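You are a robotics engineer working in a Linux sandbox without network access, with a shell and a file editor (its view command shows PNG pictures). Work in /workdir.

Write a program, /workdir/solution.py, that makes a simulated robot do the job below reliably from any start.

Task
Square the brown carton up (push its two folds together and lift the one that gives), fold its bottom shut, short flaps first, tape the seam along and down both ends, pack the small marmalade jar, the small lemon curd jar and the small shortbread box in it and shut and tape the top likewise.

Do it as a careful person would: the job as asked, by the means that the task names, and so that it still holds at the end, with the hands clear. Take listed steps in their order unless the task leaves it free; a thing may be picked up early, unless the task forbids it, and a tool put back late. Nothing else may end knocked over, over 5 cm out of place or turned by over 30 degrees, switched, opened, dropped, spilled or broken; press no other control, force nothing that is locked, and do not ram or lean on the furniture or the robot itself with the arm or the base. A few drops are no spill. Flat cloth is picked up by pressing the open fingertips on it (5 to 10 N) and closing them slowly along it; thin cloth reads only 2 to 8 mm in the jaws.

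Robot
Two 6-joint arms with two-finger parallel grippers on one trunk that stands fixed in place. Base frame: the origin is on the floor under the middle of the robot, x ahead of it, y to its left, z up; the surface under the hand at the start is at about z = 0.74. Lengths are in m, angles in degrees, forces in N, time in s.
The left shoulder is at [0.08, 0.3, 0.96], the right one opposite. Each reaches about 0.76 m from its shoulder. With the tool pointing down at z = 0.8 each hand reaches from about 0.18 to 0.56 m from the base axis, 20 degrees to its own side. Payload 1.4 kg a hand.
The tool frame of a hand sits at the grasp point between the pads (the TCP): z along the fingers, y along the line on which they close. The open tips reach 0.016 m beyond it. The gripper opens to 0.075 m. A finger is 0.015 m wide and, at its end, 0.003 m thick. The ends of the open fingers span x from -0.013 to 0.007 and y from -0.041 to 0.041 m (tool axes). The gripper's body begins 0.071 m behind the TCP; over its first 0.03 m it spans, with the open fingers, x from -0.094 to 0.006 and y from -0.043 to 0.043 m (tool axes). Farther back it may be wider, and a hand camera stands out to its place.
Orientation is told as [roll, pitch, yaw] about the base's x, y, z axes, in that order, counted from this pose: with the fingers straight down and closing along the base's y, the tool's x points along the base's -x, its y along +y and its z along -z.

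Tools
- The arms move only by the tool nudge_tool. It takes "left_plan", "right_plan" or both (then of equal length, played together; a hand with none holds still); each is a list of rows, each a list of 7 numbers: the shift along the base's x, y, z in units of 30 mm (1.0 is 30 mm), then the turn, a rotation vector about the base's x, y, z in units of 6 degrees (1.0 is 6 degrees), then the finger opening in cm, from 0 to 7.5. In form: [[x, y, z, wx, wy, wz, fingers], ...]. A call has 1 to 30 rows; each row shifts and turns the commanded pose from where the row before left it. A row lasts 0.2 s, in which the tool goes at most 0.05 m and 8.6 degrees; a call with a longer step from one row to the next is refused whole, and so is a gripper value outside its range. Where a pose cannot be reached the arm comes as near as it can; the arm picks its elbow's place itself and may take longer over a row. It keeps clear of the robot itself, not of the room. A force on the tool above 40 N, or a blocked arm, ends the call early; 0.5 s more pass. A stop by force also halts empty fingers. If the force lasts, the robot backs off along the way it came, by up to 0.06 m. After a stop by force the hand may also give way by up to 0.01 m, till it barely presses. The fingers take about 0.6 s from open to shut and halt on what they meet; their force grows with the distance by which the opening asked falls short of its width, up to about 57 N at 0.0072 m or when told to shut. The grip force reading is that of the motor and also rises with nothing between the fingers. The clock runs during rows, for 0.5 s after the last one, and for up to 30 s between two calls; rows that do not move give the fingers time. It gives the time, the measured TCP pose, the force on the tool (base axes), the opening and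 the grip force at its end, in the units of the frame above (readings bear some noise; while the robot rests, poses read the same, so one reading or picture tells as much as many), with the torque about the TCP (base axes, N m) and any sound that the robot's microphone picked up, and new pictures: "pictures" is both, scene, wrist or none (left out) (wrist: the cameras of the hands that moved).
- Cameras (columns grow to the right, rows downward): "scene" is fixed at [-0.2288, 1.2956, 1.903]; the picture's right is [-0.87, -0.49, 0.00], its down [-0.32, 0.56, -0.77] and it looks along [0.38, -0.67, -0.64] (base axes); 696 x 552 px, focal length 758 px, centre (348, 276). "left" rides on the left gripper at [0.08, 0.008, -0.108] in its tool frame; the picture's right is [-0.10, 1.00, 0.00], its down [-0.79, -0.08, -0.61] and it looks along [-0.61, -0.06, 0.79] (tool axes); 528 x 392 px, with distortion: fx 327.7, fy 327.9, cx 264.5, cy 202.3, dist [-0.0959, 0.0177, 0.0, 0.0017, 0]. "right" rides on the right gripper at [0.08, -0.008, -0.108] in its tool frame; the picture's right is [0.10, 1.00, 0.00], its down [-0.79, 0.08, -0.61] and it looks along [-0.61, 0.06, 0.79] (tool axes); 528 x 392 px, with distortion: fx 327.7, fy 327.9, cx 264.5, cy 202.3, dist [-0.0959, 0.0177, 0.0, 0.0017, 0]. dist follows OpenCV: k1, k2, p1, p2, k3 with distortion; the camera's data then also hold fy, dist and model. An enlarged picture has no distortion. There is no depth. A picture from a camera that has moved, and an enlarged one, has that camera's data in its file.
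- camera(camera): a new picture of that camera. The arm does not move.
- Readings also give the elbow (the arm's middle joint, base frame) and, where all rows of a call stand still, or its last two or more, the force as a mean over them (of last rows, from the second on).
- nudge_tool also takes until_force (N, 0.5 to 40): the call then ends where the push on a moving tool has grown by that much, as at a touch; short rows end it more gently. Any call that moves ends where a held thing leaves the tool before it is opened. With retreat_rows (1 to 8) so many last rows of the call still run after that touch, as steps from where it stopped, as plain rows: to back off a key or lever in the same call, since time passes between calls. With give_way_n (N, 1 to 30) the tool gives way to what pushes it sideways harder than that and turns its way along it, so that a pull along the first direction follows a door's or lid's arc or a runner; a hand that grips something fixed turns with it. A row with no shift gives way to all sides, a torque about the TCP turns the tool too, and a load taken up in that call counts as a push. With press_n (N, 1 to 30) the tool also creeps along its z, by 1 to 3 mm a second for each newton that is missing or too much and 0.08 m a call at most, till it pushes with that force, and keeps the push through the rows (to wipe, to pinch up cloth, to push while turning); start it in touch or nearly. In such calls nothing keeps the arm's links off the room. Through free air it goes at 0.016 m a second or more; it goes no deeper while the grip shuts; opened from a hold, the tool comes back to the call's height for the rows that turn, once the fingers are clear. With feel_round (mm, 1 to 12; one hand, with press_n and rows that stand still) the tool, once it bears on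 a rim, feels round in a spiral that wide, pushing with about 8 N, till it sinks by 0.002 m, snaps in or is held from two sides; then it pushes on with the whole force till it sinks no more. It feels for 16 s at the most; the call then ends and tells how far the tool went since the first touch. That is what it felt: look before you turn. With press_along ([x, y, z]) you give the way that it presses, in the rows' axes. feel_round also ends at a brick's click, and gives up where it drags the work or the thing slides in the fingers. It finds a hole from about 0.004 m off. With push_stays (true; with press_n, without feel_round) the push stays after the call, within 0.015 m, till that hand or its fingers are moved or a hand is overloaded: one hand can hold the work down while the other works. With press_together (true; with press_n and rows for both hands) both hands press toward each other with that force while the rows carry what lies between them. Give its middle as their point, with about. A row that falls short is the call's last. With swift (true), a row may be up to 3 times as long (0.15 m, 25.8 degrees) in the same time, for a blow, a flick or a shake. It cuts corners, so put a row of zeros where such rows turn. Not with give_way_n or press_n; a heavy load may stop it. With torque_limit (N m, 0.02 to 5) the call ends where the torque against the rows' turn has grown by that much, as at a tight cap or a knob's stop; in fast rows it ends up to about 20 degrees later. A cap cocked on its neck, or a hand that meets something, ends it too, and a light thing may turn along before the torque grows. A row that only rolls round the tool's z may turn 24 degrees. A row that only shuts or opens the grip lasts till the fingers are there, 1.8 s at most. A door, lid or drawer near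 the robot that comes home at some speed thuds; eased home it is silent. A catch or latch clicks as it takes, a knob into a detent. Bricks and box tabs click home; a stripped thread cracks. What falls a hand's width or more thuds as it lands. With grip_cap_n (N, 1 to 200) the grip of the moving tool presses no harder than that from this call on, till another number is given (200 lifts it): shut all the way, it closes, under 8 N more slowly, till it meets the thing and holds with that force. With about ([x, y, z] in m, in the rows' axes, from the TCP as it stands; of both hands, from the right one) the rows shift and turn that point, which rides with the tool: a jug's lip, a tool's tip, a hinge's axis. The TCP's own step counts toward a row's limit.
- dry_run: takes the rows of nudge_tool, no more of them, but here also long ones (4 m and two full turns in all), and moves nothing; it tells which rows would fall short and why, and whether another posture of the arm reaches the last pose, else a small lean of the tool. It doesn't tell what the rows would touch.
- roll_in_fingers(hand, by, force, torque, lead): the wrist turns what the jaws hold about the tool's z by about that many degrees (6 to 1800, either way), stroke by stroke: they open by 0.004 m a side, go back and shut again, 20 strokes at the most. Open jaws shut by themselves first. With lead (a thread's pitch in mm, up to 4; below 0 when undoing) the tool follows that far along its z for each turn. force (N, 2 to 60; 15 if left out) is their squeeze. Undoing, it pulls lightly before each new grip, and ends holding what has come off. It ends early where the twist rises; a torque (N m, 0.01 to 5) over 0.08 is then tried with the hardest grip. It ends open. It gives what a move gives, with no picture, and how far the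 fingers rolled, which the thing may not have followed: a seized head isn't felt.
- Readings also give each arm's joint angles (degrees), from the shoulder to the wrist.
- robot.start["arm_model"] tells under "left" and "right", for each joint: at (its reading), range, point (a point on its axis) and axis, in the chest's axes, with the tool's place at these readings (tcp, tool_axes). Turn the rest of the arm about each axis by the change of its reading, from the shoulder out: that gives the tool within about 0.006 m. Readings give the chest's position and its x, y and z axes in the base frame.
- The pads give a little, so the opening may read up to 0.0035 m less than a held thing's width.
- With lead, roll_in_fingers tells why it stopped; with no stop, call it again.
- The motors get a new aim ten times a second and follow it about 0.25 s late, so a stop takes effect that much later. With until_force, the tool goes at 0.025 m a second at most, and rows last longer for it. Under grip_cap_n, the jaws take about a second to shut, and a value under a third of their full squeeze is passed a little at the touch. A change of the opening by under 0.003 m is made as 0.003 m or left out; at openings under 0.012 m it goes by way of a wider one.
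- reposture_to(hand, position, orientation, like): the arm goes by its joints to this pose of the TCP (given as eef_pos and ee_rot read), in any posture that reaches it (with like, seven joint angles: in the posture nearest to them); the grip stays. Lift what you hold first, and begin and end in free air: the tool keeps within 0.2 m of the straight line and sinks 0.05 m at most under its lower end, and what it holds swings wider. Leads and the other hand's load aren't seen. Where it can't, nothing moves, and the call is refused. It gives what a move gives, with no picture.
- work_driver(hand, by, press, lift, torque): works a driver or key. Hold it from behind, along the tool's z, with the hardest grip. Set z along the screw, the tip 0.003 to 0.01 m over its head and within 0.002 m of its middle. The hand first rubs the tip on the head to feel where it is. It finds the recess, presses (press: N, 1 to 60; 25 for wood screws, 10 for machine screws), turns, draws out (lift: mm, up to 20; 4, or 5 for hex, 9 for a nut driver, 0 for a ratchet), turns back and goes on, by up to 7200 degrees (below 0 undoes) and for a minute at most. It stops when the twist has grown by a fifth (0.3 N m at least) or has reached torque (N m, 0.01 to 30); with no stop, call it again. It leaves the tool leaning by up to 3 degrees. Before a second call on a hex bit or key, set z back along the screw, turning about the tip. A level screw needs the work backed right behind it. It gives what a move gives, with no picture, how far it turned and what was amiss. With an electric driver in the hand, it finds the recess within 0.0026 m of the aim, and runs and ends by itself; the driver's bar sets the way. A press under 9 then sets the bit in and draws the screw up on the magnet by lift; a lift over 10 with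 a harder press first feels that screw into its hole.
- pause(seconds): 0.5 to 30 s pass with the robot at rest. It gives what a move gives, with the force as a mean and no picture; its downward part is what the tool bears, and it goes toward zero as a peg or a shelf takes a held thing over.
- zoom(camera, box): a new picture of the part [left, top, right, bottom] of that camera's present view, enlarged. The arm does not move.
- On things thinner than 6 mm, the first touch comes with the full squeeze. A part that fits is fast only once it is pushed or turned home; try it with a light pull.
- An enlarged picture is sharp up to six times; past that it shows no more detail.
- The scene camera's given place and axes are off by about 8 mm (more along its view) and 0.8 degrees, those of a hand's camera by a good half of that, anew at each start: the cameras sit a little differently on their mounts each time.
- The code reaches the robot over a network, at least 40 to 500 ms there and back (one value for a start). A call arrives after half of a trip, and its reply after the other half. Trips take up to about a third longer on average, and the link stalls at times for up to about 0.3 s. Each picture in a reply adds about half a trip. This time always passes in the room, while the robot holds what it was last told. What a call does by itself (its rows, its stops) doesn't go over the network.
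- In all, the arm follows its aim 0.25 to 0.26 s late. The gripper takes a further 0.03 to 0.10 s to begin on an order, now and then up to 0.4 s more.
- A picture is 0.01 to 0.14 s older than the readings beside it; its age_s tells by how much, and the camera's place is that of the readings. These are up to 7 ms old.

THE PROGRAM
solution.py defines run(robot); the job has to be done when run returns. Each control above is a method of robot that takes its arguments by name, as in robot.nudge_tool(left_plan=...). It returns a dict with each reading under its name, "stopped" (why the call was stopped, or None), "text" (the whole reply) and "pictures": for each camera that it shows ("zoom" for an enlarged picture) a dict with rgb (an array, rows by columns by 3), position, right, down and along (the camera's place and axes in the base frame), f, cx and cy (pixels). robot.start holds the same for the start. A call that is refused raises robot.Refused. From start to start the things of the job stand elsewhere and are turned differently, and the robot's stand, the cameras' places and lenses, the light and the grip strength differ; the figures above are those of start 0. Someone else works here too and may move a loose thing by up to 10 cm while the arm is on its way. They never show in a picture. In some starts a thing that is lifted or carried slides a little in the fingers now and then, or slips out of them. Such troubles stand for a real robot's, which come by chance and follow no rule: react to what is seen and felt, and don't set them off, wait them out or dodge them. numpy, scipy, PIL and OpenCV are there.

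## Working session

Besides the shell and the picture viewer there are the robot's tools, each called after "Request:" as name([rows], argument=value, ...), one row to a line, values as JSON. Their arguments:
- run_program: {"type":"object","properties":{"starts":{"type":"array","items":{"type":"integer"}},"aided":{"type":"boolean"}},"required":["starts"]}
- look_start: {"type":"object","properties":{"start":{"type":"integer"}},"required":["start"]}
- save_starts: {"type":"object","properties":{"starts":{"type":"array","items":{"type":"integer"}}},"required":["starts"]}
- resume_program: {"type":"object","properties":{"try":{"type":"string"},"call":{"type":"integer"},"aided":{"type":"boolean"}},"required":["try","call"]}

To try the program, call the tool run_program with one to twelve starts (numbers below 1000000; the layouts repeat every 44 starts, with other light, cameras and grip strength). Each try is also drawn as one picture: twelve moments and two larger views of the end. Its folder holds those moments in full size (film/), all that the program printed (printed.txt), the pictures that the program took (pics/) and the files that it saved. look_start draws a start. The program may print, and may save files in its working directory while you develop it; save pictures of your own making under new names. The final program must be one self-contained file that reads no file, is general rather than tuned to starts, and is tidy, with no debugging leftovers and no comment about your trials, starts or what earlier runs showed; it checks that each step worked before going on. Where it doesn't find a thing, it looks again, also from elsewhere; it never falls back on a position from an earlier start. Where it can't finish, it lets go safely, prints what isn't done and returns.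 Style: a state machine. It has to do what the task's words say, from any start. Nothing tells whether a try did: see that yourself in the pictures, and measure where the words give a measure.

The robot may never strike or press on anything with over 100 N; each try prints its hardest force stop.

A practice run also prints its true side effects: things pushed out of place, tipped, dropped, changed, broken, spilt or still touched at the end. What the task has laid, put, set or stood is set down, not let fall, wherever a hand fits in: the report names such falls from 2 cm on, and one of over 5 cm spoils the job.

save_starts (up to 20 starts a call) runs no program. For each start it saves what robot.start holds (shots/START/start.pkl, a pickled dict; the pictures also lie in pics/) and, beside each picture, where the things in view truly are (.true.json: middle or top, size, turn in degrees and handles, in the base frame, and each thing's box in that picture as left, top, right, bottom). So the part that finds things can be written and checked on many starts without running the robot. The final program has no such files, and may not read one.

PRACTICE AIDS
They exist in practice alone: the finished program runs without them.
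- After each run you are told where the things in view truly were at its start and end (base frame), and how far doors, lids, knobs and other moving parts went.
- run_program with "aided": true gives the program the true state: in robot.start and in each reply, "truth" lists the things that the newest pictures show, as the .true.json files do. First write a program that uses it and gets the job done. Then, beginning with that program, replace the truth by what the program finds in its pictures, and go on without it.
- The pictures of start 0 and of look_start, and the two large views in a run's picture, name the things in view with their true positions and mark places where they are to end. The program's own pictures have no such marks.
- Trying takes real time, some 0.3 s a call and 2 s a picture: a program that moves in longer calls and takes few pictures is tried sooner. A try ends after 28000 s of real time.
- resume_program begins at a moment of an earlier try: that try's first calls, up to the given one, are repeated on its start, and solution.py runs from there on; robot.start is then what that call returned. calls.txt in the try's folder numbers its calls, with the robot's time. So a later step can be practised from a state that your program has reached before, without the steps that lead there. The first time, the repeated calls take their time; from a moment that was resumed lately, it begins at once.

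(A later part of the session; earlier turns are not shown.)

```bash
cd /workdir && cat fin/g_job.py
```

```text
# ---------------------------------------------------------------- the job

REST = {h: pose(vec(0.27, 0.40 * SIDE[h], 0.97), leaning(heading(20 * SIDE[h]), 0)) for h in HANDS}
FOLDING_TURN, TAPING_TURN = -85.0, -70.0
SQUARING_TWIST = 9.0
LEAST_ROOM, MOST_LEAFLET_SHIFT = 0.505, 0.037
TRIES_PER_STATE, MOST_STRIPS, MOST_STEPS = 5, 4, 130


class Job(Bench):
    """A state machine. Each state does one step and checks it; `next_state` picks the following one from what is then known."""

    def __init__(self, robot):
        super().__init__(robot)
        self.setbacks = collections.Counter()
        self.spot = self.gun_home = self.leaflet_home = self.pinch_frame = None
        self.unsure, self.slipped = False, []

    def run(self):
        for _ in range(MOST_STEPS):
            state = self.next_state()
            if state is None:
                break
            try:
                state()
                self.setbacks[state.__name__] = 0
            except (Trouble, self.robot.Refused) as trouble:
                print(f"{state.__name__}: {trouble}")
                self.setbacks[state.__name__] += 1
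                self.let_go(["right"] if state == self.take_gun else HANDS)
                if self.setbacks[state.__name__] >= TRIES_PER_STATE:
                    break
        self.let_go()
        print("Not done: " + "; ".join(self.undone()) if self.undone() else "Done.")

    def next_state(self):
        box = self.box
        if self.spot is None:
            return self.survey
        if self.slipped:
            return self.find_slipped
        if self.unsure:
            return self.take_stock
        if box is None:
            if any(map(self.in_the_way, self.items)) or not self.gun_is_ready():
                return self.make_room
            if self.spot < LEAST_ROOM and self.leaflet_shift() < MOST_LEAFLET_SHIFT - 0.009:
                return self.push_leaflet
            return self.square_up if self.near(self.flat_place(), self.squaring_place(), 0.025, 7) else self.drag_flat
        if box.lying:
            return self.stand_up
        if box.depth == LOW and len(self.packed) < len(self.items):
            return self.pack if self.near(box.place, self.folding_place(), 0.04, 15) else self.bring_back
        if box.sealed:
            if box.depth == LOW:
                return None if self.gun_is_home() else self.return_gun
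            return self.roll_over if self.near(box.place, self.steering_goal(), 0.025, 11) else self.steer
        if all(box.taped.values()):
            return self.inspect_seam
        if self.holding["right"] is self.gun:
            return self.tape
        if self.holding["left"] == "seam":
            return self.take_gun
        if min(box.flaps["front"], box.flaps["back"]) > 75:
            return self.take_gun if self.near(box.place, self.steering_goal(), 0.025, 10) else self.steer
        if not box.creased:
            return self.fold_left if box.flaps["left"] < 35 else self.crease_left
        return self.fold_long if self.holding["left"] == "flap" else self.fold_right

    def undone(self):
        box = self.box
        bottom, taped = box is not None and box.depth == LOW, box is not None and box.sealed
        steps = [("square the carton up", box is not None), ("shut and tape the bottom", bottom or taped)]
        steps += [(f"pack the {thing.name}", thing in self.packed) for thing in self.items]
        steps += [("shut and tape the top", bottom and taped), ("put the tape gun back", self.gun_is_home())]
        return [step for step, done in steps if not done]

    # Where the work is done. All of it moves nearer where the leaflet stands close.

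    def near(self, place, goal, distance, angle):
        return norm(place[:2] - goal[:2]) < distance and abs(wrap(place[2] - goal[2])) < angle

    def flat_place(self):
        return vec(*self.flat.pose[:2, 3], azimuth(self.flat.pose[:3, 0]))

    def squaring_place(self):
        return vec(min(0.415, self.spot - 0.135), 0.0, -90)

    def folding_place(self):
        return vec(min(0.37, self.spot - 0.11), 0.0, FOLDING_TURN)

    def taping_place(self):
        return vec(min(0.385, self.spot - 0.118), -0.05, TAPING_TURN)

    def steering_goal(self):
        return vec(min(0.38, self.spot - 0.11), 0.0, -92) if self.box.sealed else self.taping_place()

    def work_zone(self):
        """The part of the table that the carton and the hands need."""
        x = self.folding_place()[0]
        blocks = [block(on_table(x, 0), (-0.3, -0.26, -0.1), (0.18, 0.31, 0.3))]
        if self.box is None:
            now, goal = self.flat_place(), self.squaring_place()
            for share in np.linspace(0, 1, 9):
                blocks.append(block(on_table(*(now + share * wrap(goal - now))), (-0.2, -0.14, -0.1), (0.2, 0.14, 0.3)))
        return blocks

    def in_the_way(self, thing):
        return (distance_to(self.work_zone(), apply(thing.pose, thing.balls[:, :3])) - thing.balls[:, 3]).min() < 0

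    def gun_is_home(self):
        return self.gun_home is None or (apart(self.gun.pose, self.gun_home)[0] < 0.035 and apart(self.gun.pose, self.gun_home)[1] < 20)

    # Getting ready

    def survey(self):
        """Look the table over, calibrate the arms by the pictures, and find everything."""
        views = self.survey_views(vec(0.01, -0.01, 0.012) * self.setbacks["survey"])
        calibrate(self.arms, views)
        for arm in self.arms.values():
            arm.goal = arm.place(self.last)
            arm.q = arm.joints(arm.goal)
        self.find_table(views)
        for thing in (self.flat, self.leaflet, self.gun, *self.items):
            if not self.search(thing, views):
                raise Trouble(f"the {thing.name} is not seen")
        self.orient_flat(views)
        self.travel(**REST)
        self.spot, self.leaflet_home = self.free_reach(), self.leaflet.pose

    def free_reach(self):
        """How far ahead the middle of the table is free."""
        foot = apply(self.leaflet.pose, [(0, y, 0) for y in np.linspace(-0.21, 0.21, 22)])
        return (foot[:, 0] + 1.5 * np.maximum(np.abs(foot[:, 1] + 0.02) - 0.12, 0)).min()

    def leaflet_shift(self):
        return apply(inv(self.leaflet_home), self.leaflet.pose[:3, 3])[0]

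    def push_leaflet(self):
        """Slide the leaflet back by its foot, not so far as to put it out of its place."""
        frame, blocks = self.leaflet.pose, self.obstacles(self.leaflet)
        way = min(MOST_LEAFLET_SHIFT - self.leaflet_shift(), LEAST_ROOM + 0.02 - self.spot)

        def finger(hand, side, ahead, height=0.024):
            return frame @ tip(vec(ahead + 0.008, side * SIDE[hand], height), leaning(heading(-20 * SIDE[hand]), 38))

        sides = {h: max((0.12, 0.15, 0.09, 0.18), key=lambda side: min(0.02, self.room(h, finger(h, side, -0.015), blocks, 0))) for h in HANDS}
        self.travel(grip=0, settle=0.003, **{h: finger(h, sides[h], -0.015) for h in HANDS})
        self.move(step=0.006, **{h: finger(h, sides[h], way) for h in HANDS})
        self.move(**{h: finger(h, sides[h], way - 0.03, 0.05) for h in HANDS})
        self.leaflet.pose = shifted(frame, frame[:3, 0] * way)
        self.spot = self.free_reach()
        self.find(self.leaflet, self.look(self.leaflet.pose[:3, 3], HANDS), HANDS)
        self.spot = self.free_reach()
        if apply(inv(frame), self.leaflet.pose[:3, 3])[0] < way / 3:
            raise Trouble("the leaflet does not slide")

    def plan_item(self, thing, blocks, must_be_handy=False):
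        """Move an item well clear of the blocks and the other things, if possible to where it can be taken with the fingers upright."""
        def cost(T):
            reach = norm((T[:3, 3] - shoulder(thing.hand)) * LEVEL)
            return apart(T, thing.pose)[0] + 5 * max(0, reach - 0.45) + 0.05 * (T[:3, 0] @ outward(thing.hand, T[:3, 3]))

        def places():
            return self.free_places(thing, blocks + grown(self.obstacles(thing)[:-2], 0.025), range(0, 360, 30), cost)

        grips, rolls = [item_grip(thing, pitch) for pitch in range(-20, 51, 10)], (0, 12, -12, 24, -24) if thing.period > 90 else (0,)
        return self.plan_shift(thing, grips, places, self.packing_grip(thing) if must_be_handy else None, rolls)

    def plan_gun(self, grips, next_grip, blocks):
        """Move the gun clear of the blocks to where it can be taken with the next grip, and as near as can be to the hand's own side."""
        def cost(T):
            return apart(T, on_table(0.36, -0.42))[0] + abs(T[1, 0]) / 20 + (0.1 * abs(T[:3, 0] @ outward("right", T[:3, 3])) if regrip else 0)

        def places():
            return self.free_places(self.gun, blocks + grown(self.obstacles(self.gun)[:-2], 0.015), range(0, 360, 10), cost)

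        regrip = next_grip is not grips[0]
        return self.plan_shift(self.gun, grips, places, next_grip)

    def gun_is_ready(self):
        return self.gun_home is not None and not self.in_the_way(self.gun) and self.takes(self.gun, [TAPING_GRIP])

    def make_room(self):
        """Move one thing out of the work's way. The gun changes its grip as it goes: for that it has to lie sideways to the arm."""
        def plans():
            if not self.gun_is_ready():
                yield self.plan_gun([TAPING_GRIP], TAPING_GRIP, zone)
                yield self.plan_gun(CARRYING_GRIPS, TAPING_GRIP, zone)
                yield not self.takes(self.gun, [TAPING_GRIP]) and self.plan_gun(CARRYING_GRIPS, TAPING_GRIP, [])
            for thing in sorted(filter(self.in_the_way, self.items), key=lambda t: t.pose[0, 3]):
                yield self.plan_item(thing, zone)
            for blocks in (zone, []):
                yield self.plan_item(self.items[0], blocks + grown(self.items[0].blocks() + self.gun.blocks(), 0.04))

        zone = self.work_zone()
        self.shift(plans())

    def lift(self, thing, *way):
        super().lift(thing, *way)
        if thing is self.gun and self.gun_home is None:
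            self.gun_home = thing.pose

    def drag_flat(self):
        """Slide the flat carton, under a fingertip of each hand, toward where it can be squared up."""
        self.see_flat()
        now, goal, blocks = self.flat_place(), self.squaring_place(), self.obstacles(self.flat)
        if any(map(self.in_the_way, self.items)):
            return
        turn = wrap(goal[2] - now[2])
        if abs(turn) > 50:
            goal, turn = vec(min(0.37, self.spot - 0.225), 0, 0), math.copysign(min(60, abs(turn) - 20), turn)
        shares = np.linspace(0, 1, 3 + int(abs(turn) / 12))
        paths = {}
        for hand in HANDS:
            s = SIDE[hand]
            tips = [vec(*(now + t * (goal - now))[:2], TABLE + 0.011) + s * 0.092 * heading(90 + (t - 0.5) * turn) for t in shares]
            options = [[tip(p, leaning(heading(-s * bearing), slant)) for p in tips] for bearing in (50, 70, 90, 110) for slant in (25, 35)]
            paths[hand] = max(options, key=lambda path: min(min(self.room(hand, T, blocks, 0), joint_margin(hand, T) / 400) for T in path))

        def sliding(path):
            return [(B, 2.4 * unit(B[:3, 3] - A[:3, 3] + 1e-6) - EZ * 8) for A, B in zip(path, path[1:])] + [(path[-1], -EZ * 8)]

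        self.travel(grip=0, **{h: shifted(p[0], EZ * 0.03) for h, p in paths.items()})
        self.move(step=0.012, **{h: [p[0], (p[0], -EZ * 8)] for h, p in paths.items()})
        self.move(step=0.012, **{h: sliding(p) for h, p in paths.items()})
        self.move(**{h: [p[-1], shifted(p[-1], EZ * 0.04)] for h, p in paths.items()})
        self.flat.pose = on_table(*goal[:2], now[2] + turn)
        self.see_flat()

    # Squaring up

    def square_up(self):
        """Stop the left fold with one hand, push the right fold at it with the other, and lift the right fold as it gives."""
        self.see_flat()
        if not self.near(self.flat_place(), self.squaring_place(), 0.035, 9):
            return
        frame = self.flat.pose

        def move(step=0.012, **paths):
            self.move(step=step, **{h: placed(frame, p) for h, p in paths.items()})

        def tip_at(hand):
            return tip_of(inv(frame) @ self.at(hand))

        stop, pusher = tip(vec(-0.182, 0, 0), aim(lean(EX, 48), -EY)), tip(vec(0.19, 0, 0), aim(lean(-EX, 35), -EY))
        self.travel(grip=0, settle=0.003, left=frame @ shifted(stop, EZ * 0.025), right=frame @ shifted(pusher, EZ * 0.025))
        move(0.008, left=shifted(stop, -EZ * 0.008), right=shifted(pusher, -EZ * 0.008))
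        stop, pusher = shifted(stop, EZ * tip_at("left")[2]), shifted(pusher, EZ * (tip_at("right")[2] + 0.005))
        move(left=(stop, -EZ * 8), right=pusher)
        move(0.006, right=shifted(pusher, -EX * 0.036))
        pusher = shifted(pusher, EX * (tip_at("right")[0] - 0.184) - EZ * 0.002)
        self.move(grip=0.8, rest=3, right=frame @ pusher)
        move(right=(pusher, -EZ * 4))
        move(left=(stop, EX * 3 - EZ * 8), right=(shifted(pusher, -EX * 0.004), -EX * 9 - EZ * 2))
        pusher = shifted(pusher, EX * (tip_at("right")[0] - tip_of(pusher)[0] + 0.002))

        def raised(angle, along=0.0, down=0.0):
            fold = 0.14 * vec(cos(angle), 0, sin(angle))
            return shifted(pusher, fold - vec(0.14, 0, 0.005)), -unit(fold + 0.2 * EX) * along - EZ * down

        move(left=(stop, EX * 21 - EZ * 8), right=(pusher, -EX * 25 - EZ * 2))
        move(0.006, right=raised(12, 25))
        move(0.008, left=[(stop, EX * push - EZ * 8) for push in (10, 6)], right=[raised(20, 14), raised(30, 9)])
        move(left=(stop, EX * 3 - EZ * 8), right=[raised(40, 7), *(raised(angle, 6) for angle in (50, 60, 70, 80)), raised(88, down=6)])
        move(0.03, left=[shifted(stop, vec(-0.02, 0, 0.02)), shifted(stop, vec(-0.1, 0, 0.13))])
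        move(right=[raised(angle, down=6) for angle in (98, 105, 113, 120, 128, 135)])
        move(right=[raised(125, down=3), raised(115, down=2), raised(105), shifted(raised(95)[0], EZ * 0.005), shifted(raised(80)[0], EZ * 0.05)])
        self.box = Box((*apply(frame, (-0.057, -0.0455, 0))[:2], self.flat_place()[2]), TALL, True, 10)
        self.take_stock()

    def stand_up(self):
        """Take the lying carton by its upper flap and stand it on the table, that end up."""
        box = self.box
        along, slant, tilts = ((0.045, 42, ((28, 0.02, 22), (26, 0, 20), (17, 0, 13), (8, 0, 6), (0, 0, 0))) if box.depth == TALL else
                               (0.03, 25, ((52, 0.012, 42), (40, 0.008, 30), (36, 0, 27), (24, 0, 18), (12, 0, 9), (0, 0, 0))))
        frame = box.back_frame()

        def reaching(cramp, off=vec(0.01, -0.005, 0.048)):
            return frame @ shifted(pinching(along, 0.045, slant, -22 - 8 * cramp), off - EY * (0.003 + 0.004 * cramp))

        cramp = self.cramp(lambda amount: [("right", reaching(amount))])
        T = reaching(cramp, 0 * EZ)
        self.travel(grip=6, settle=0.003, right=reaching(cramp))
        self.move(step=0.015, right=T)
        self.pinch("right")
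        box.lying, box.place = False, self.folding_place()
< truncated lines 290-411 >
...))
        self.see_box()
        if box.flaps["right"] < 60 or box.flaps["back"] < 20:
            raise Trouble("the right flap is not held down")

    def fold_front(self):
        """Push the front flap down against the left hand's hold. At first it may wedge on the edge of the right flap."""
        frame, hold = self.box.frame(), self.goal("left")
        across, first = frame[:3, 1], max(0.0, self.box.flaps["front"] - 8)

        def push(*stages):
            pushes = placed(frame, [on_front_flap(angle, force) for angle, force in stages])
            braces = [(-0.8 * across * (force @ across), (tip_of(T) - tip_of(hold)) * LEVEL) for T, force in pushes]
            self.move(step=0.012, left=[(hold, np.r_[force - EZ * 7, np.cross(lever, force)]) for force, lever in braces], right=pushes)

        self.travel(grip=0, settle=0.003, right=frame @ on_front_flap(first, gap=0.02)[0])
        if first < 25:
            push((first, 0), (first / 2 + 15, 3), (33, 5))
            for force in (9, 13):
                if self.miss("right") @ across < -0.014:
                    push((33, force))
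        push(*[(angle, np.interp(angle, (30, 75, 90), (5, 9, 12))) for angle in np.linspace(max(first, 45), 90, 4)])
        if abs(self.miss("right")[2]) > 0.014:
            raise Trouble("the front flap does not go down")

    def fold_long(self):
        """Fold the front flap down with the right hand, then the back flap with the left, which ends up holding both.

        The open tube springs a little out of square. A twist of the two fingertips, one on each flap, takes that out before it is taped.
        """
        box, frame = self.box, self.box.frame()
        across, twist = frame[:3, 1], -SQUARING_TWIST * (box.depth == TALL)
        self.fold_front()
        eased_off = self.pinch_frame @ pinching(-0.085, 0.05, 74, 25)
        self.move(step=0.012, left=(eased_off, -EZ))
        self.unpinch("left", 3)
        self.move(left=shifted(eased_off, -0.055 * eased_off[:3, 2]))
        box.flaps.update(front=90.0, back=25.0)
        self.travel(grip=4.6, left=frame @ shifted(across_seam(22, gap=0.015), EZ * 0.02))
        self.move(left=frame @ across_seam(22, gap=0.01))
        self.settle(["left"], 0.003, 1)
        box.touch_up(self.view("left"))
        frame, front = box.frame(), self.goal("right")
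        left = [(shifted(across_seam(angle, roll, twist=twist * max(0, angle - 60) / 30), -EY * sway), pushing("back", angle) * force)
                for angle, roll, sway, force in ((22, -10, 0, 0), (32, -10, 0.002, 2), (45, -10, 0.005, 5), (60, -10, 0.006, 7), (75, -10, 0.005, 9), (90, -8, 0.003, 11))]
        right = [(front, across * brace - EZ * force) for brace, force in ((0, 12), (0, 13), (2, 13), (2, 13), (1, 13), (0, 9))]
        self.move(step=0.012, left=placed(frame, left + [(across_seam(90, twist=twist), -EZ * 16)]), right=right)
        if abs(self.miss("left")[2]) > 0.014 or self.miss("left") @ across > 0.018:
            raise Trouble("the back flap does not go down")
        self.move(right=[front, shifted(front, EZ * 0.03), shifted(front, frame[:3, :3] @ vec(0.07, -0.03, 0.05))])
        self.move(deg=3, left=(frame @ across_seam(90, slant=42), -EZ * 15))
        box.flaps["back"], self.holding["left"] = 90.0, "seam"
        self.see_box()
        if min(box.flaps["front"], box.flaps["back"]) < 70:
            raise Trouble("the long flaps are not both down")

    # Taping

    def take_gun(self):
        """Pick the gun up and bring its roller near the carton's right end."""
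        box, gun = self.box, self.gun
        if not self.takes(gun, [TAPING_GRIP]):
            return self.make_room()
        self.lift(gun, *self.takes(gun, [TAPING_GRIP])[0])
        self.move(right=eased("right", shifted(self.goal("right"), EZ * 0.08)))
        if not self.holding["left"]:
            self.see_box()
            T = box.frame() @ tip(vec(-0.075, 0, 0.004), leaning(EX, 38))
            self.travel(grip=4.6, left=shifted(T, EZ * 0.025))
            self.move(step=0.01, left=[(T, -EZ * 2), (T, -EZ * 14)])
            self.holding["left"] = "seam"
        self.travel(right=box.frame() @ taping(-0.17, -0.03, 5)[0])
        self.check_held(gun)

    def tape(self):
        """Lay a strip up the right end and along the seam while the left hand holds the carton, and cut it beyond the left end."""
        box, gun = self.box, self.gun
        frame, hold, press = box.frame(), self.goal("left"), 10 + 2 * min(2, self.setbacks["tape"] + box.strips // 2)

        def roll(stations, braces=(), step=0.006, rest=0):
            holder = {"left": [(hold, frame[:3, 0] * force - EZ * 14) for force in braces]} if braces else {}
            self.move(step=step, rest=rest, right=placed(frame, stations), **holder)
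            return apply(inv(frame) @ self.at("right") @ inv(TAPING_GRIP), ROLLER) * vec(-1, 1, 1) - EZ * 0.002

        roll([taping(-0.14, -0.052, 5)], step=0.015)
        self.settle(["right"])
        self.heard = ""
        wall = roll([taping(-0.116, -0.052, 5), taping(-0.112, -0.052, 5, 7)], (0, 3.5), rest=1)[0]
        if not -0.135 < wall < -0.09:
            raise Trouble("the roller does not meet the carton's end")
        roll([taping(wall - 0.003, -0.01, 8, 7), taping(wall - 0.003, 0.012, 12, 4), taping(wall + 0.012, 0.028, 15, 1), taping(wall + 0.03, 0.028, 20)], (3.5, 2, 0))
        end_taped = "rip" in self.heard
        top = min(roll([taping(wall + 0.03, 0.012, 22), taping(wall + 0.03, 0.012, 22, 1, 6)])[2], 0.03)
        if min(top, roll([taping(wall + 0.035, top, 23, 1, press), taping(wall + 0.055, top, 30, 1, press)])[2]) < -0.01:
            raise Trouble("the roller is not on the carton's top")
        self.move(step=0.04, deg=8, left=[hold, *(shifted(hold, frame[:3, :3] @ way) for way in (vec(-0.03, 0, 0.02), vec(-0.16, 0, 0.06)))])
        self.holding["left"] = None
        self.travel(left=REST["left"])
        self.heard = ""
        roll([taping(wall + 0.11, top, 40, 0, press), taping(wall + 0.215, top, 45, 0, press), taping(wall + 0.235, top, 45), taping(wall + 0.255, top - 0.03, 45)], step=0.008)
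        seam_taped = "rip" in self.heard
        for slant in (25, 10, -5, -20):
            if "snap" not in self.heard:
                roll([taping(wall + 0.255, top - 0.03, slant)], step=0.03)
        box.taped["right"], box.strips = end_taped and seam_taped, box.strips + seam_taped
        if box.taped["right"] and not box.taped["left"]:
            box.swap_ends()
        self.unsure = not all(box.taped.values())
        roll([taping(0.165, 0, 15), taping(0.16, 0.07, 15), taping(-0.1, 0.09, 15)], step=0.04)
        self.set_down(gun, gun.pose)
        if not (end_taped and seam_taped):
            raise Trouble("the tape has not taken on the carton's " + ("top" if end_taped else "end"))

    def inspect_seam(self):
        """See that the strips cover the whole seam. If they do not, another one is laid."""
        box = self.box
        if box.bare_length(self.see_box()) > 0.02 and box.strips < MOST_STRIPS:
            box.taped["right"] = False
            raise Trouble("a part of the seam is bare")
        box.sealed = True

    def steer(self):
        """Turn and shift the shut carton by two opposite corners, as far toward its goal as one stroke goes."""
        box, goal = self.box, self.steering_goal()
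        if box.sealed and abs(wrap(goal[2] - box.place[2])) > 90:
            box.swap_ends()
        turn = (goal[2] - box.place[2] + 120) % 360 - 120
        way, options = math.copysign(1, turn), []
        for diagonal, bearing in ((-9.6, box.place[2] + 45), (9.6, box.place[2] - 45)):
            bearing = 90 + wrap(bearing - 90, 180)
            stroke = way * np.clip(47 - way * (bearing - 90), 0, abs(turn))
            options.append((abs(stroke) - 100 * (abs(bearing - 90) > 55) - abs(bearing - 90) / 99, diagonal, bearing, stroke))
        _, diagonal, bearing, stroke = max(options)
        tall = box.depth == TALL
        end = vec(*(goal[:2] if stroke == turn else (min(0.345 if tall else 0.37, self.spot - 0.145), 0)), box.place[2] + stroke)

        def stations(hand, share, gap, cramp, height=-0.038, force=0.0):
            at = bearing + share * stroke
            foot = vec(*(box.place + share * (end - box.place))[:2], TABLE)
            return shifted(round_corner(hand, at, diagonal, box.depth + height, gap, cramp), foot), -SIDE[hand] * force * heading(at + diagonal)

        force, shares = 2.5 if tall else 4.0, np.linspace(0, 1, 3 + int(abs(stroke) / 12))
        cramp = self.cramp(lambda amount: [(h, stations(h, share, 0.018, amount)[0]) for h in HANDS for share in (0, 1)])
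        self.travel(grip=6, **{h: stations(h, 0, 0.02, cramp, 0.02)[0] for h in HANDS})
        self.move(**{h: stations(h, 0, 0.016, cramp) for h in HANDS})
        self.move(step=0.01, rest=1, loose=True, **{h: [stations(h, 0, 0, cramp, force=push) for push in (0, force)] for h in HANDS})
        self.move(step=0.02, deg=7, loose=True, **{h: [stations(h, share, 0, cramp, force=force) for share in shares[1:]] for h in HANDS})
        self.move(step=0.02, loose=True, **{h: [stations(h, 1, 0.003, cramp), stations(h, 1, 0.016, cramp), stations(h, 1, 0.02, cramp, 0.02)] for h in HANDS})
        box.place = end
        self.see_box()

    def roll_over(self):
        """Clamp the carton between both hands and roll it away onto its back wall."""
        box = self.box
        end = vec(min(0.41, self.spot - 0.105), 0, box.place[2])

        def stations(hand, angle, cramp, gap=0.0, back=0.0, force=0.0):
            foot = on_table(*(box.place + (end - box.place) * angle / 90))
            return placed(foot, (on_end_corner(hand, angle, gap, back, cramp), SIDE[hand] * EX * force))

        cramp = self.cramp(lambda amount: [(h, stations(h, 0, amount, 0.016, 0.008)[0]) for h in HANDS])
        self.travel(grip=6, settle=0.004, **{h: stations(h, 0, cramp, 0.016, 0.008)[0] for h in HANDS})
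        self.move(step=0.01, rest=1, loose=True, **{h: [stations(h, 0, cramp, force=push) for push in (0, 8)] for h in HANDS})
        self.move(step=0.015, deg=5, loose=True, **{h: [stations(h, angle, cramp, force=8) for angle in (10, 22, 35, 45, 60, 75, 90)] for h in HANDS})
        self.move(step=0.02, deg=8, loose=True, **{h: [stations(h, 90, cramp, *off) for off in ((0.002, 0), (0.012, 0.012), (0.025, 0.05))] for h in HANDS})
        taped, self.box = box, Box((*apply(on_table(*end), -0.0125 * EY)[:2], end[2]), LOW, True)
        views = self.see_box()
        if taped.match(views)[0] > agreement(views, self.box.shape(self.box.numbers()))[0]:
            self.box = taped
            raise Trouble("the carton has not rolled over")

    # Packing

    def packing_grip(self, thing):
        return item_grip(thing, 0 if thing.period > 90 else 10)

    def pack(self):
        """Put the next item in, first fetching it nearer if it cannot be taken with the fingers upright."""
        box, thing = self.box, next(t for t in self.items if t not in self.packed)
        hand, grip = thing.hand, self.packing_grip(thing)
        ways = self.takes(thing, [grip])
        if not ways:
            return self.shift([self.plan_item(thing, [], True)])
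        self.lift(thing, *ways[0])
        self.see_box()
        places = placed(on_table(*box.place), packing_way(thing, len(self.packed) - 1))
        path = [eased(hand, T @ grip) for T in places]
        self.travel(settle=0.003, **{hand: path[0]})
        self.check_held(thing)
        self.move(step=0.015, **{hand: path[1:-1]})
        self.check_held(thing)
        self.move(step=0.008, loose=True, **{hand: path[-1]})
        if self.miss(hand)[2] > 0.015:
            self.move(step=0.015, **{hand: path[-2::-1]})
            raise Trouble(f"the {thing.name} does not reach the carton's bottom")
        self.release(thing, 6.1)
        self.packed.append(thing)
        above = eased(hand, shifted(path[0], box.frame()[:3, 1] * 0.04 * (hand == "left")))
        self.move(step=0.025, loose=True, **{hand: [shifted(path[-1], places[-1][:3, 2] * 0.04), path[1], path[0], (above, 0 * EZ, 7.5)]})
        self.see_box()

    # Ending

    def return_gun(self):
        """Put the gun back where it lay, changing the grip on the way, and see that it is there."""
        homes = [shifted(self.gun_home, vec(x, y, 0)) for y in (0, -0.012, 0.012, -0.024) for x in (0, -0.015, 0.015)]
        self.shift([self.plan_shift(self.gun, CARRYING_GRIPS, homes.copy) or self.plan_gun([TAPING_GRIP], CARRYING_GRIPS[0], [])])
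        self.find(self.gun, self.look(self.gun.pose[:3, 3], ["right"], (65, 55)), ["right"])

    def take_stock(self):
        """See afresh how the carton lies."""
        self.unsure = False
        if self.box is not None and self.box.lying and self.box.depth == TALL:
            views = self.look(self.box.middle(), HANDS)
            T, share = self.flat.refine(views, self.flat.pose)
            if share > 0.6 and agreement(views, [(apply(T, self.flat.parts[0][0]), "card")])[0] > self.box.match(views)[0]:
                self.flat.pose, self.box = T, None
                raise Trouble("the carton is still flat")
        if self.box is not None:
            self.see_box()

    def find_slipped(self):
        """Find what has slipped from the fingers. What left them over the open carton and is nowhere on the table lies in the carton."""
        thing = self.slipped[0]
        try:
            self.find(thing, self.look(thing.pose[:3, 3], [thing.hand], (50,)), [thing.hand])
        except Trouble:
            if thing is self.gun or self.box is None or norm(thing.pose[:2, 3] - self.box.place[:2]) > 0.12:
                raise
            self.packed.append(thing)
        self.slipped.remove(thing)

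    def let_go(self, hands=HANDS):
        """Set down what the hands carry, open them and take them clear."""
        self.unsure = self.box is not None
        for hand in hands[::-1]:
            for action in (self.put_by, self.put_by, self.withdraw, self.rise, self.withdraw):
                try:
                    action(hand)
                except (Trouble, self.robot.Refused):
                    continue
                if action == self.withdraw:
                    break

    def put_by(self, hand):
        thing = self.holding[hand]
        if isinstance(thing, Thing):
            if self.still_held(thing):
                self.rise(hand)
                return self.set_down(thing, thing.pose)
            thing.pose = on_table(*(self.at(hand) @ inv(self.grip_on))[:2, 3], azimuth(thing.pose[:3, 0]))
            self.slipped.append(thing)
            self.arms[hand].carry()
        if thing:
            self.unpinch(hand)

    def rise(self, hand):
        self.move(loose=True, **{hand: eased(hand, shifted(self.goal(hand), EZ * 0.07))})

    def withdraw(self, hand):
        self.travel(**{hand: REST[hand]})


def run(robot):
    Job(robot).run()
```

```bash
cd /workdir && sed -n 286,416p fin/g_job.py
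```

```text
        self.travel(grip=6, settle=0.003, right=reaching(cramp))
        self.move(step=0.015, right=T)
        self.pinch("right")
        box.lying, box.place = False, self.folding_place()
        goal = box.frame()
        edge = apply(goal, (0, -SHORT, -box.depth))
        path = [shifted(turned(goal, edge, goal[:3, 0], tilt), EZ * height) @ pinching(along, 0.045, slant, own - tilt) for tilt, height, own in tilts]
        lifted = [shifted(T, EZ * 0.03)] + [pose(T[:3, 3] + EZ * 0.1, frame[:3, :3] @ pinching(along, 0, slant, -48)[:3, :3])] * (box.depth == TALL)
        self.move(step=0.02, right=lifted + path[:-4])
        self.move(step=0.012, right=path[-4:])
        self.settle(["right"], 0.003, 1)
        if box.depth == TALL:
            self.plant()
        else:
            self.move(right=(self.goal("right"), -EZ * 4))
            self.unpinch("right")
        self.see_box()

    # Folding the flaps

    def pinch(self, hand):
        if not 0.001 < self.fingers(hand, 0) < 0.006:
            self.fingers(hand, 5)
            raise Trouble(f"the {hand} hand has not got the flap")
        self.holding[hand] = "flap"

    def unpinch(self, hand, opening=6):
        self.move(loose=True, **{hand: self.goal(hand)})
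        self.fingers(hand, opening)
        self.holding[hand] = None

    def plant(self):
        """Press the held carton down and draw it a little nearer, so that its front wall bears on the table too. The flap leans out."""
        along, across = self.box.frame()[:3, :2].T
        T = shifted(self.goal("right"), EZ * max(0, self.miss("right")[2] - 0.004))
        self.move(step=0.003, right=[(T, -EZ * 7), (shifted(turned(T, T[:3, 3], along, -3), -across * 0.006), -across * 2 - EZ * 7)])

    def lean_out(self, hand):
        """Lean the held back flap outward, so that the short flaps pass its edges. Drawing the packed carton leans it in."""
        frame = self.box.frame()
        self.move(step=0.004, **{hand: (turned(self.at(hand), apply(frame, EY * SHORT), frame[:3, 0], -8), -EZ * 4)})

    def hold_back_flap(self):
        """Pinch the back flap with the right hand and draw the carton to where its flaps are folded."""
        box, hold = self.box, pinching(0.045, 0.045, 42, 0)
        T = box.back_frame() @ pinching(0.045, 0.045, 42, box.flaps["back"])
        self.travel(grip=6, settle=0.003, right=shifted(T, -0.06 * T[:3, 2]))
        self.move(step=0.02, right=T)
        self.pinch("right")
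        box.place, box.flaps["back"] = self.folding_place(), 0.0
        self.move(step=0.012, deg=3, right=[(box.frame() @ hold, -EZ * 2), (box.frame() @ hold, -EZ * 4)])

    def bring_back(self):
        self.hold_back_flap()
        self.unpinch("right")
        self.see_box()

    def fold_left(self):
        """With the right hand holding the back flap, fold the left one in. A push far from the held wall would only shear the tube."""
        box = self.box
        if not self.holding["right"]:
            self.hold_back_flap()
            if box.depth == TALL:
                self.plant()
            else:
                self.lean_out("right")
            self.see_box()
        frame = box.back_frame()
        along = (0.05 if box.depth == TALL else 0.035) + (0, -0.005, 0.005, -0.01, 0)[self.setbacks["fold_left"]]

        def finger(angle, force=0.0, gap=0.0):
            return placed(frame, on_short_flap("left", angle, force, gap, along))

        self.travel(grip=0, settle=0.002, left=finger(0, gap=0.02)[0])
        box.place, box.skew = vec(*frame[:2, 3], box.place[2]), 0.0
        self.move(step=0.01, left=[finger(angle, min(4, angle / 5)) for angle in (0, 15, 30, 45, 60, 75, 90, 100)])
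        self.move(left=[finger(75, gap=0.01), shifted(finger(50, gap=0.02)[0], frame[:3, :3] @ vec(-0.06, 0, 0.02))])
        box.flaps["left"] = 53.0
        self.unpinch("right")
        self.see_box()
        if box.flaps["left"] < 35:
            raise Trouble("the left flap has not folded")

    def crease_left(self):
        """Squeeze the left flap right round against its wall, so that it springs back no further than level."""
        box, frame = self.box, self.box.frame()
        first = min(box.flaps["left"] - 3, 60)
        above, _, opening = creasing(first, aside=EZ * 0.03)
        self.travel(grip=opening, settle=0.003, left=frame @ above)
        self.move(step=0.012, left=placed(frame, [creasing(first), creasing(70, 2), *(creasing(angle, 3) for angle in (90, 105, 120, 135))]))
        self.move(step=0.004, rest=2, loose=True, left=placed(frame, [creasing(150, 1), creasing(160), creasing(172)]))
        self.move(step=0.02, loose=True, left=placed(frame, [*map(creasing, (150, 130, 105)), creasing(80, aside=EZ * 0.01), creasing(80, aside=vec(-0.02, 0, 0.045))]))
        box.flaps["left"] = 90.0
        self.see_box()
        if box.flaps["left"] < 75:
            raise Trouble("the left flap springs back")
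        box.creased = True

    def fold_right(self):
        """With the left hand holding the back flap, fold the right flap in and trap it under the back flap."""
        box = self.box
        frame, first = box.back_frame(), box.flaps["back"] if box.flaps["back"] > 12 else 0.0

        def held(angle, down=5.0):
            return pinching(-0.085, 0.05, 74, angle), -EZ * down

        T = frame @ held(first)[0]
        self.travel(grip=5, settle=0.003, left=shifted(T, -0.06 * T[:3, 2]))
        self.move(step=0.02, left=T)
        self.pinch("left")
        if box.flaps["right"] < 75 or first < 25:
            box.place = self.folding_place() if not self.near(box.place, self.folding_place(), 0.02, 8) else vec(*frame[:2, 3], box.place[2])
            frame = box.frame()
            self.move(step=0.012, deg=3, left=placed(frame, [held(0, 2), held(0, 4)]))
            if box.depth == LOW:
                self.lean_out("left")
            box.flaps["back"] = 0.0
            self.see_box()
            seen, first = box.frame(), max(0.0, box.flaps["right"] - 10)
            self.travel(grip=0, settle=0.003, right=seen @ on_short_flap("right", first, gap=0.02)[0])
            self.move(step=0.015, right=placed(seen, [on_short_flap("right", a, min(a / 15, 2 + a / 35)) for a in np.linspace(first, 100, 8)]))
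            self.move(step=0.012, left=placed(frame, [held(angle) for angle in (15, 30, 44)]))
            self.move(right=[shifted(self.goal("right"), seen[:3, :3] @ way) for way in (vec(0, -0.015, 0.03), vec(0.01, -0.015, 0.085), vec(0.07, -0.08, 0.09))])
        box.place, box.flaps["back"], box.flaps["right"] = self.taping_place(), 40.0, 88.0
        self.pinch_frame = box.frame()
        self.move(step=0.01, deg=3, left=placed(self.pinch_frame, [held(44, 2.5), held(44)]))
        self.see_box()
        if box.flaps["right"] < 60 or box.flaps["back"] < 20:
            raise Trouble("the right flap is not held down")

    def fold_front(self):
```

```bash
cd /workdir && cat fin/f_bench.py | sed -n 1,95p; cat fin/dev.py
```

```text
# ---------------------------------------------------------------- the bench: what is where, looking, taking and setting down


class Bench(Mover):
    """The arms together with what is known of the table and the things on it."""

    def __init__(self, robot):
        super().__init__(robot)
        self.flat, self.leaflet, self.gun = flat_carton(), leaflet(), tape_gun()
        self.items = [shortbread(), jar("lemon curd jar", "curd", "yellow"), jar("marmalade jar", "marmalade", "orange")]
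        self.edges, self.box, self.packed = None, None, []
        self.holding, self.grip_on, self.grip_width = dict.fromkeys(HANDS), None, 0.0

    def free_hands(self):
        return [h for h in HANDS if not self.holding[h]]

    def loose_things(self):
        things = [self.leaflet, self.gun, *self.items] + [self.flat] * (self.box is None)
        return [t for t in things if t.pose is not None and t not in self.packed and t not in self.holding.values()]

    def obstacles(self, without=None):
        """The things on the table, and room for a wall beyond each of its sides."""
        blocks = [b for t in self.loose_things() + [self.box] if t not in (None, without) for b in t.blocks()]
        if self.edges is not None:
            right, left = self.edges[:, 1]
            blocks += [block(np.eye(4), (0.1, y - 0.2, 0), (1.2, y + 0.2, 2)) for y in (right - 0.27, left + 0.27)]
        return blocks

    def on_top(self, points, margin):
        return ((points[..., :2] > self.edges[0] + margin) & (points[..., :2] < self.edges[1] - margin)).all(-1)

    def room(self, hand, T, blocks, opening=0.075, margin=4):
        """The least gap between the arm, with its tool at T, and the trunk or the blocks; -1 where it cannot get there."""
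        if joint_margin(hand, T) < margin:
            return -1.0
        centres, radii = arm_balls(hand, solve_arm(hand, T), opening)
        return (distance_to(TRUNK + blocks, centres) - radii).min()

    def cramp(self, poses):
        """The least amount by which the wrists have to be drawn in for poses(amount) to stay off the trunk."""
        return next((amount for amount in (0, 0.5, 1, 1.5) if all(self.room(h, T, [], 0.06, 0) > -0.002 for h, T in poses(amount))), 2)

    # Looking

    def view(self, hand):
        return View(self.arms[hand], self.arms[OTHER[hand]], self.robot.camera(camera=hand)["pictures"][hand])

    def vantage(self, hand, target, rises, other):
        """A pose from which this hand's camera has a good view of the target, clear of the other arm's balls."""
        blocks = self.obstacles()
        for rise, distance, turn in itertools.product((*rises, 45, 35), (0.43, 0.39, 0.35), (0, -15, 15, -30, 30, -45)):
            T = gaze(target - lean(rot(EZ, turn * SIDE[hand]) @ outward(hand, target), 90 - rise) * distance, target)
            if self.room(hand, T, blocks, margin=6) > 0.03:
                balls = arm_balls(hand, solve_arm(hand, T), 0.075)
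                if other is None or between_balls(balls, other).min() > 0.04:
                    return T, balls
        raise Trouble(f"the {hand} hand finds no place to look from")

    def look(self, target, hands, rises=(45, 55)):
        goals, other = {}, self.arms[OTHER[hands[0]]].balls() if len(hands) == 1 else None
        for hand in sorted(hands, key=lambda h: target[1] * -SIDE[h]):
            goals[hand], other = self.vantage(hand, target, rises, other)
        if any(apart(T, self.goal(h))[0] > 0.02 or self.arms[h].grip < 7.5 for h, T in goals.items()):
            self.travel(grip=7.5, **goals)
        return [self.view(h) for h in hands]

    def survey_views(self, shift=0 * EZ):
        views = []
        for pair in zip(SURVEY, SURVEY[::-1]):
            mirrored = [(h, vec(1, SIDE[h], 1), *entry) for h, entry in zip(HANDS, pair) if not self.holding[h]]
            goals = {h: gaze((camera + shift) * m, vec(*target, TABLE + 0.02) * m, roll * m[1]) for h, m, camera, target, roll in mirrored}
            try:
                self.travel(grip=7.5, **goals)
            except Trouble:
                continue
            views += [self.view(h) for h in goals]
        return views

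    def find_table(self, views):
        for arm in self.arms.values():
            middle = GRID[60:120, 80:240] + EZ * TABLE
            hues = np.vstack([v.sample(v.hues(), middle)[v.sample(v.free, middle) > 0] for v in views if v.arm is arm])
            arm.tint = arm.tint + np.median(hues[np.abs(hues).max(1) < 0.15], 0)
        top = cv2.morphologyEx(np.uint8(from_above(views, "table", 0) > 0), cv2.MORPH_OPEN, np.ones((5, 5)))
        _, patches, sizes, _ = cv2.connectedComponentsWithStats(top)
        places = GRID[(sizes[patches, cv2.CC_STAT_AREA] > 2000) & (top > 0)]
        if len(places) < 6000:
            raise Trouble("the table is not seen")
        self.edges = np.percentile(places[:, :2], (0.4, 99.6), axis=0)

    def search(self, thing, views, within=9.0):
        """Look for a thing in these pictures, on the table and away from the others. Tells whether it is there."""
        allowed = self.on_top(GRID, 0.1 if thing is self.leaflet else 0.04) & (distance_to(self.obstacles(thing), GRID + EZ * (TABLE + 0.005)) > 0.012)

# ---- dev only
import json, pickle, faulthandler, time, glob, sys, traceback, copy, os
np.set_printoptions(precision=3, suppress=True, linewidth=200)
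_t0 = time.time(); _log = open("log.txt", "w"); cv2.setNumThreads(1)
def log(*a):
    _log.write(" ".join(str(x) for x in a) + "\n"); _log.flush()
def save(name, obj): pickle.dump(obj, open(name + ".pkl", "wb"))
def mm(v): return np.round(np.asarray(v) * 1000).astype(int).tolist()
LIMIT, MAX_TROUBLE, UNTIL, RESUME, VERBOSE = 4500, 9, None, None, False
def _reg(cls): sys.modules.setdefault("sol", type(sys)("sol")); setattr(sys.modules["sol"], cls.__name__, cls); cls.__module__ = "sol"
for _c in (Arm, Thing, Box, View): _reg(_c)
class Counting:
    def __init__(s, robot): s.r, s.calls, s.start, s.Refused = robot, 0, robot.start, robot.Refused
    def __getattr__(s, k):
        f = getattr(s.r, k)
        def g(*a, **kw):
            s.calls += 1
            r = f(*a, **kw); s.on(r)
            return r
        return g
def _who():
    f = sys._getframe(2); out = []
    for _ in range(9):
        if f is None: break
        if f.f_code.co_name not in ("send", "move", "run", "<dictcomp>", "<listcomp>", "roll"): out.append(f"{f.f_code.co_name}:{f.f_lineno}")
        f = f.f_back
    return "<".join(out[:2])
class Stop(BaseException): pass
class Dev(Job):
    k = 0; cur = None; nview = 0
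    def __init__(s, robot):
        s.truth = {}; s.shots = []; s.sounds = []; s.joint_log = []; s.fresh = set(); super().__init__(robot); robot.on = s.on
    def on(s, reply):
        s.sounds += re.findall(r"heard:.*", reply.get("text", ""))
        for t in reply.get("truth") or []:
            n = t["name"].replace("brown ", "").replace("small ", ""); s.truth[n] = t; s.fresh.add(n)
    def send(s, orders, *a, **k):
        s.fresh = set(); s.sounds = []
        try: super().send(orders, *a, **k)
        finally:
            r = s.last; heard = [x[6:46] for x in s.sounds]
            if r["stopped"] or "reach" in r["text"] or "short" in r["text"] or "body" in r["text"]: log("   TEXT", " | ".join(l for l in r["text"].split("\n") if not re.match(r"(left_|right_|chest|clock)", l))[:600])
            for h in orders:
                A = s.arms[h]
                s.joint_log.append(dict(c=s.robot.calls, h=h, who=_who(), q=A.q, told=A.told, read=read_pose(r, h), way=A.way, lag=A.lag.copy(), bias=A.bias.copy(), trim=A.trim.copy(), run=A.run, push=A.push, load=A.load, offset=A.offset, joints=r.get(h + "_joint angles"), n=len(orders[h]), f=r[h + "_ft_force"], stop=r["stopped"]))
            log(f"   c{s.robot.calls} t{r['clock']:.0f}", _who(), *[f"{h[0].upper()}{mm(s.miss(h))} a{apart(s.at(h), s.goal(h))[1]:.0f} f{np.round(r[h + '_ft_force']).astype(int).tolist()} w{s.width(h) * 1000:.0f}" for h in orders], *heard, r["stopped"] or "")
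    def view(s, hand):
        v = super().view(hand); v.n = s.robot.calls; s.shots.append((v.n, hand, v.pose, v.lens, v.q, np.packbits(v.free), v.arm.tint))
        return v
    def true_box(s):
        T = s.truth
        if "carton" not in T: return "no truth"
        c, b = vec(*T["carton"]["centre"]), vec(*T.get("carton back wall", T["carton"])["centre"]); m = (b + c) / 2
        end = "bottom" if s.box is None or s.box.depth == TALL else "top"
        fl = {n[0]: T[k]["now"] for n in ("left", "right", "front", "back") for k in [f"carton {n} {end} flap"] if k in T and k in s.fresh}
        return f"true M{mm(m)} yaw {T['carton']['yaw']} tilt {T['carton'].get('tilt')} wall {T.get('carton left wall', {}).get('now')} {fl}" + ("" if {"carton", "carton back wall"} <= s.fresh else " STALE")
    def see_box(s):
        b = s.box; e = b.numbers(); t = time.time(); match = Box.match; scores = []
        def m(bb, v): r = match(bb, v); scores.append(round(r[1], 2)); return r
        Box.match = m
        try: 
            v = super().see_box(); s.box_views = [x.n for x in v]
            if b.strips: log("  BARE", b.strips, b.bare_length(v), [b.bare_length([x]) for x in v])
            return v
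        finally:
            Box.match = match
            log(f"  BOX c{s.robot.calls} exp{mm(e[:2])}{e[2:].round().astype(int).tolist()} est{mm(b.place[:2])}{b.numbers()[2:].round().astype(int).tolist()} {'lying' if b.lying else ''} sc{scores} {time.time() - t:.0f}s |", s.true_box())
            save(f"box_{s.robot.calls}", dict(exp=e, box=b, truth=s.truth))
    def find(s, thing, views, hands):
        was = thing.pose
        try: super().find(thing, views, hands)
        finally:
            t = s.truth.get({"tape gun": "red tape gun"}.get(thing.name, thing.name), {})
            log(f"  FIND c{s.robot.calls}", thing.name, mm(was[:2, 3]), "->", mm(thing.pose[:2, 3]), round(azimuth(thing.pose[:3, 0])), "share", round(thing.refine(views, thing.pose)[1], 2), "| true", mm(t.get("centre", [0])), t.get("yaw"), t.get("tilt"))
    def next_state(s):
        st = super().next_state(); name = st and st.__name__
        state = {k: v for k, v in s.__dict__.items() if k not in ("robot", "last", "shots", "joint_log")}
        save(f"st_{s.robot.calls}", state); save("shots", s.shots); save("joints", s.joint_log)
        log(f"== c{s.robot.calls} t{s.last['clock']:.0f} real{time.time() - _t0:.0f}", name)
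        s.cur = name
        if UNTIL and UNTIL(s, name): raise Stop
        return st
    def let_go(s, *a):
        if sys.exc_info()[0]:
            log("!! TROUBLE", s.cur, sys.exc_info()[1], [f"{f.name}:{f.lineno}" for f in traceback.extract_tb(sys.exc_info()[2])][1:5])
            s.before += 1
            if s.before >= MAX_TROUBLE: raise Stop
        super().let_go(*a)
def run(robot):
    faulthandler.dump_traceback_later(LIMIT, exit=True)
    if not RESUME: J = Dev(Counting(robot))
    else:
        J = Dev.__new__(Dev); J.robot = Counting(robot); J.robot.on = J.on; J.last = robot.start; J.shots = []; J.joint_log = []
        J.__dict__.update(pickle.load(open(f"/workdir/runs/{RESUME[0]}/st_{RESUME[1]}.pkl", "rb"))); J.robot.calls = RESUME[1]
    J.before = 0
    try: J.run()
    except Stop: print("stopped in", J.cur)
    except Exception: log(traceback.format_exc()); print(traceback.format_exc()[-600:])
    save("shots", J.shots); log("== end", round(time.time() - _t0))
_tu = Box.touch_up
def _touch_up(b, v):
    was = b.numbers(); _tu(b, v); log("  TOUCH", np.round((b.numbers() - was) * [1000, 1000, 1, 1, 1, 1, 1, 1]))
Box.touch_up = _touch_up
Box.creased = True
```

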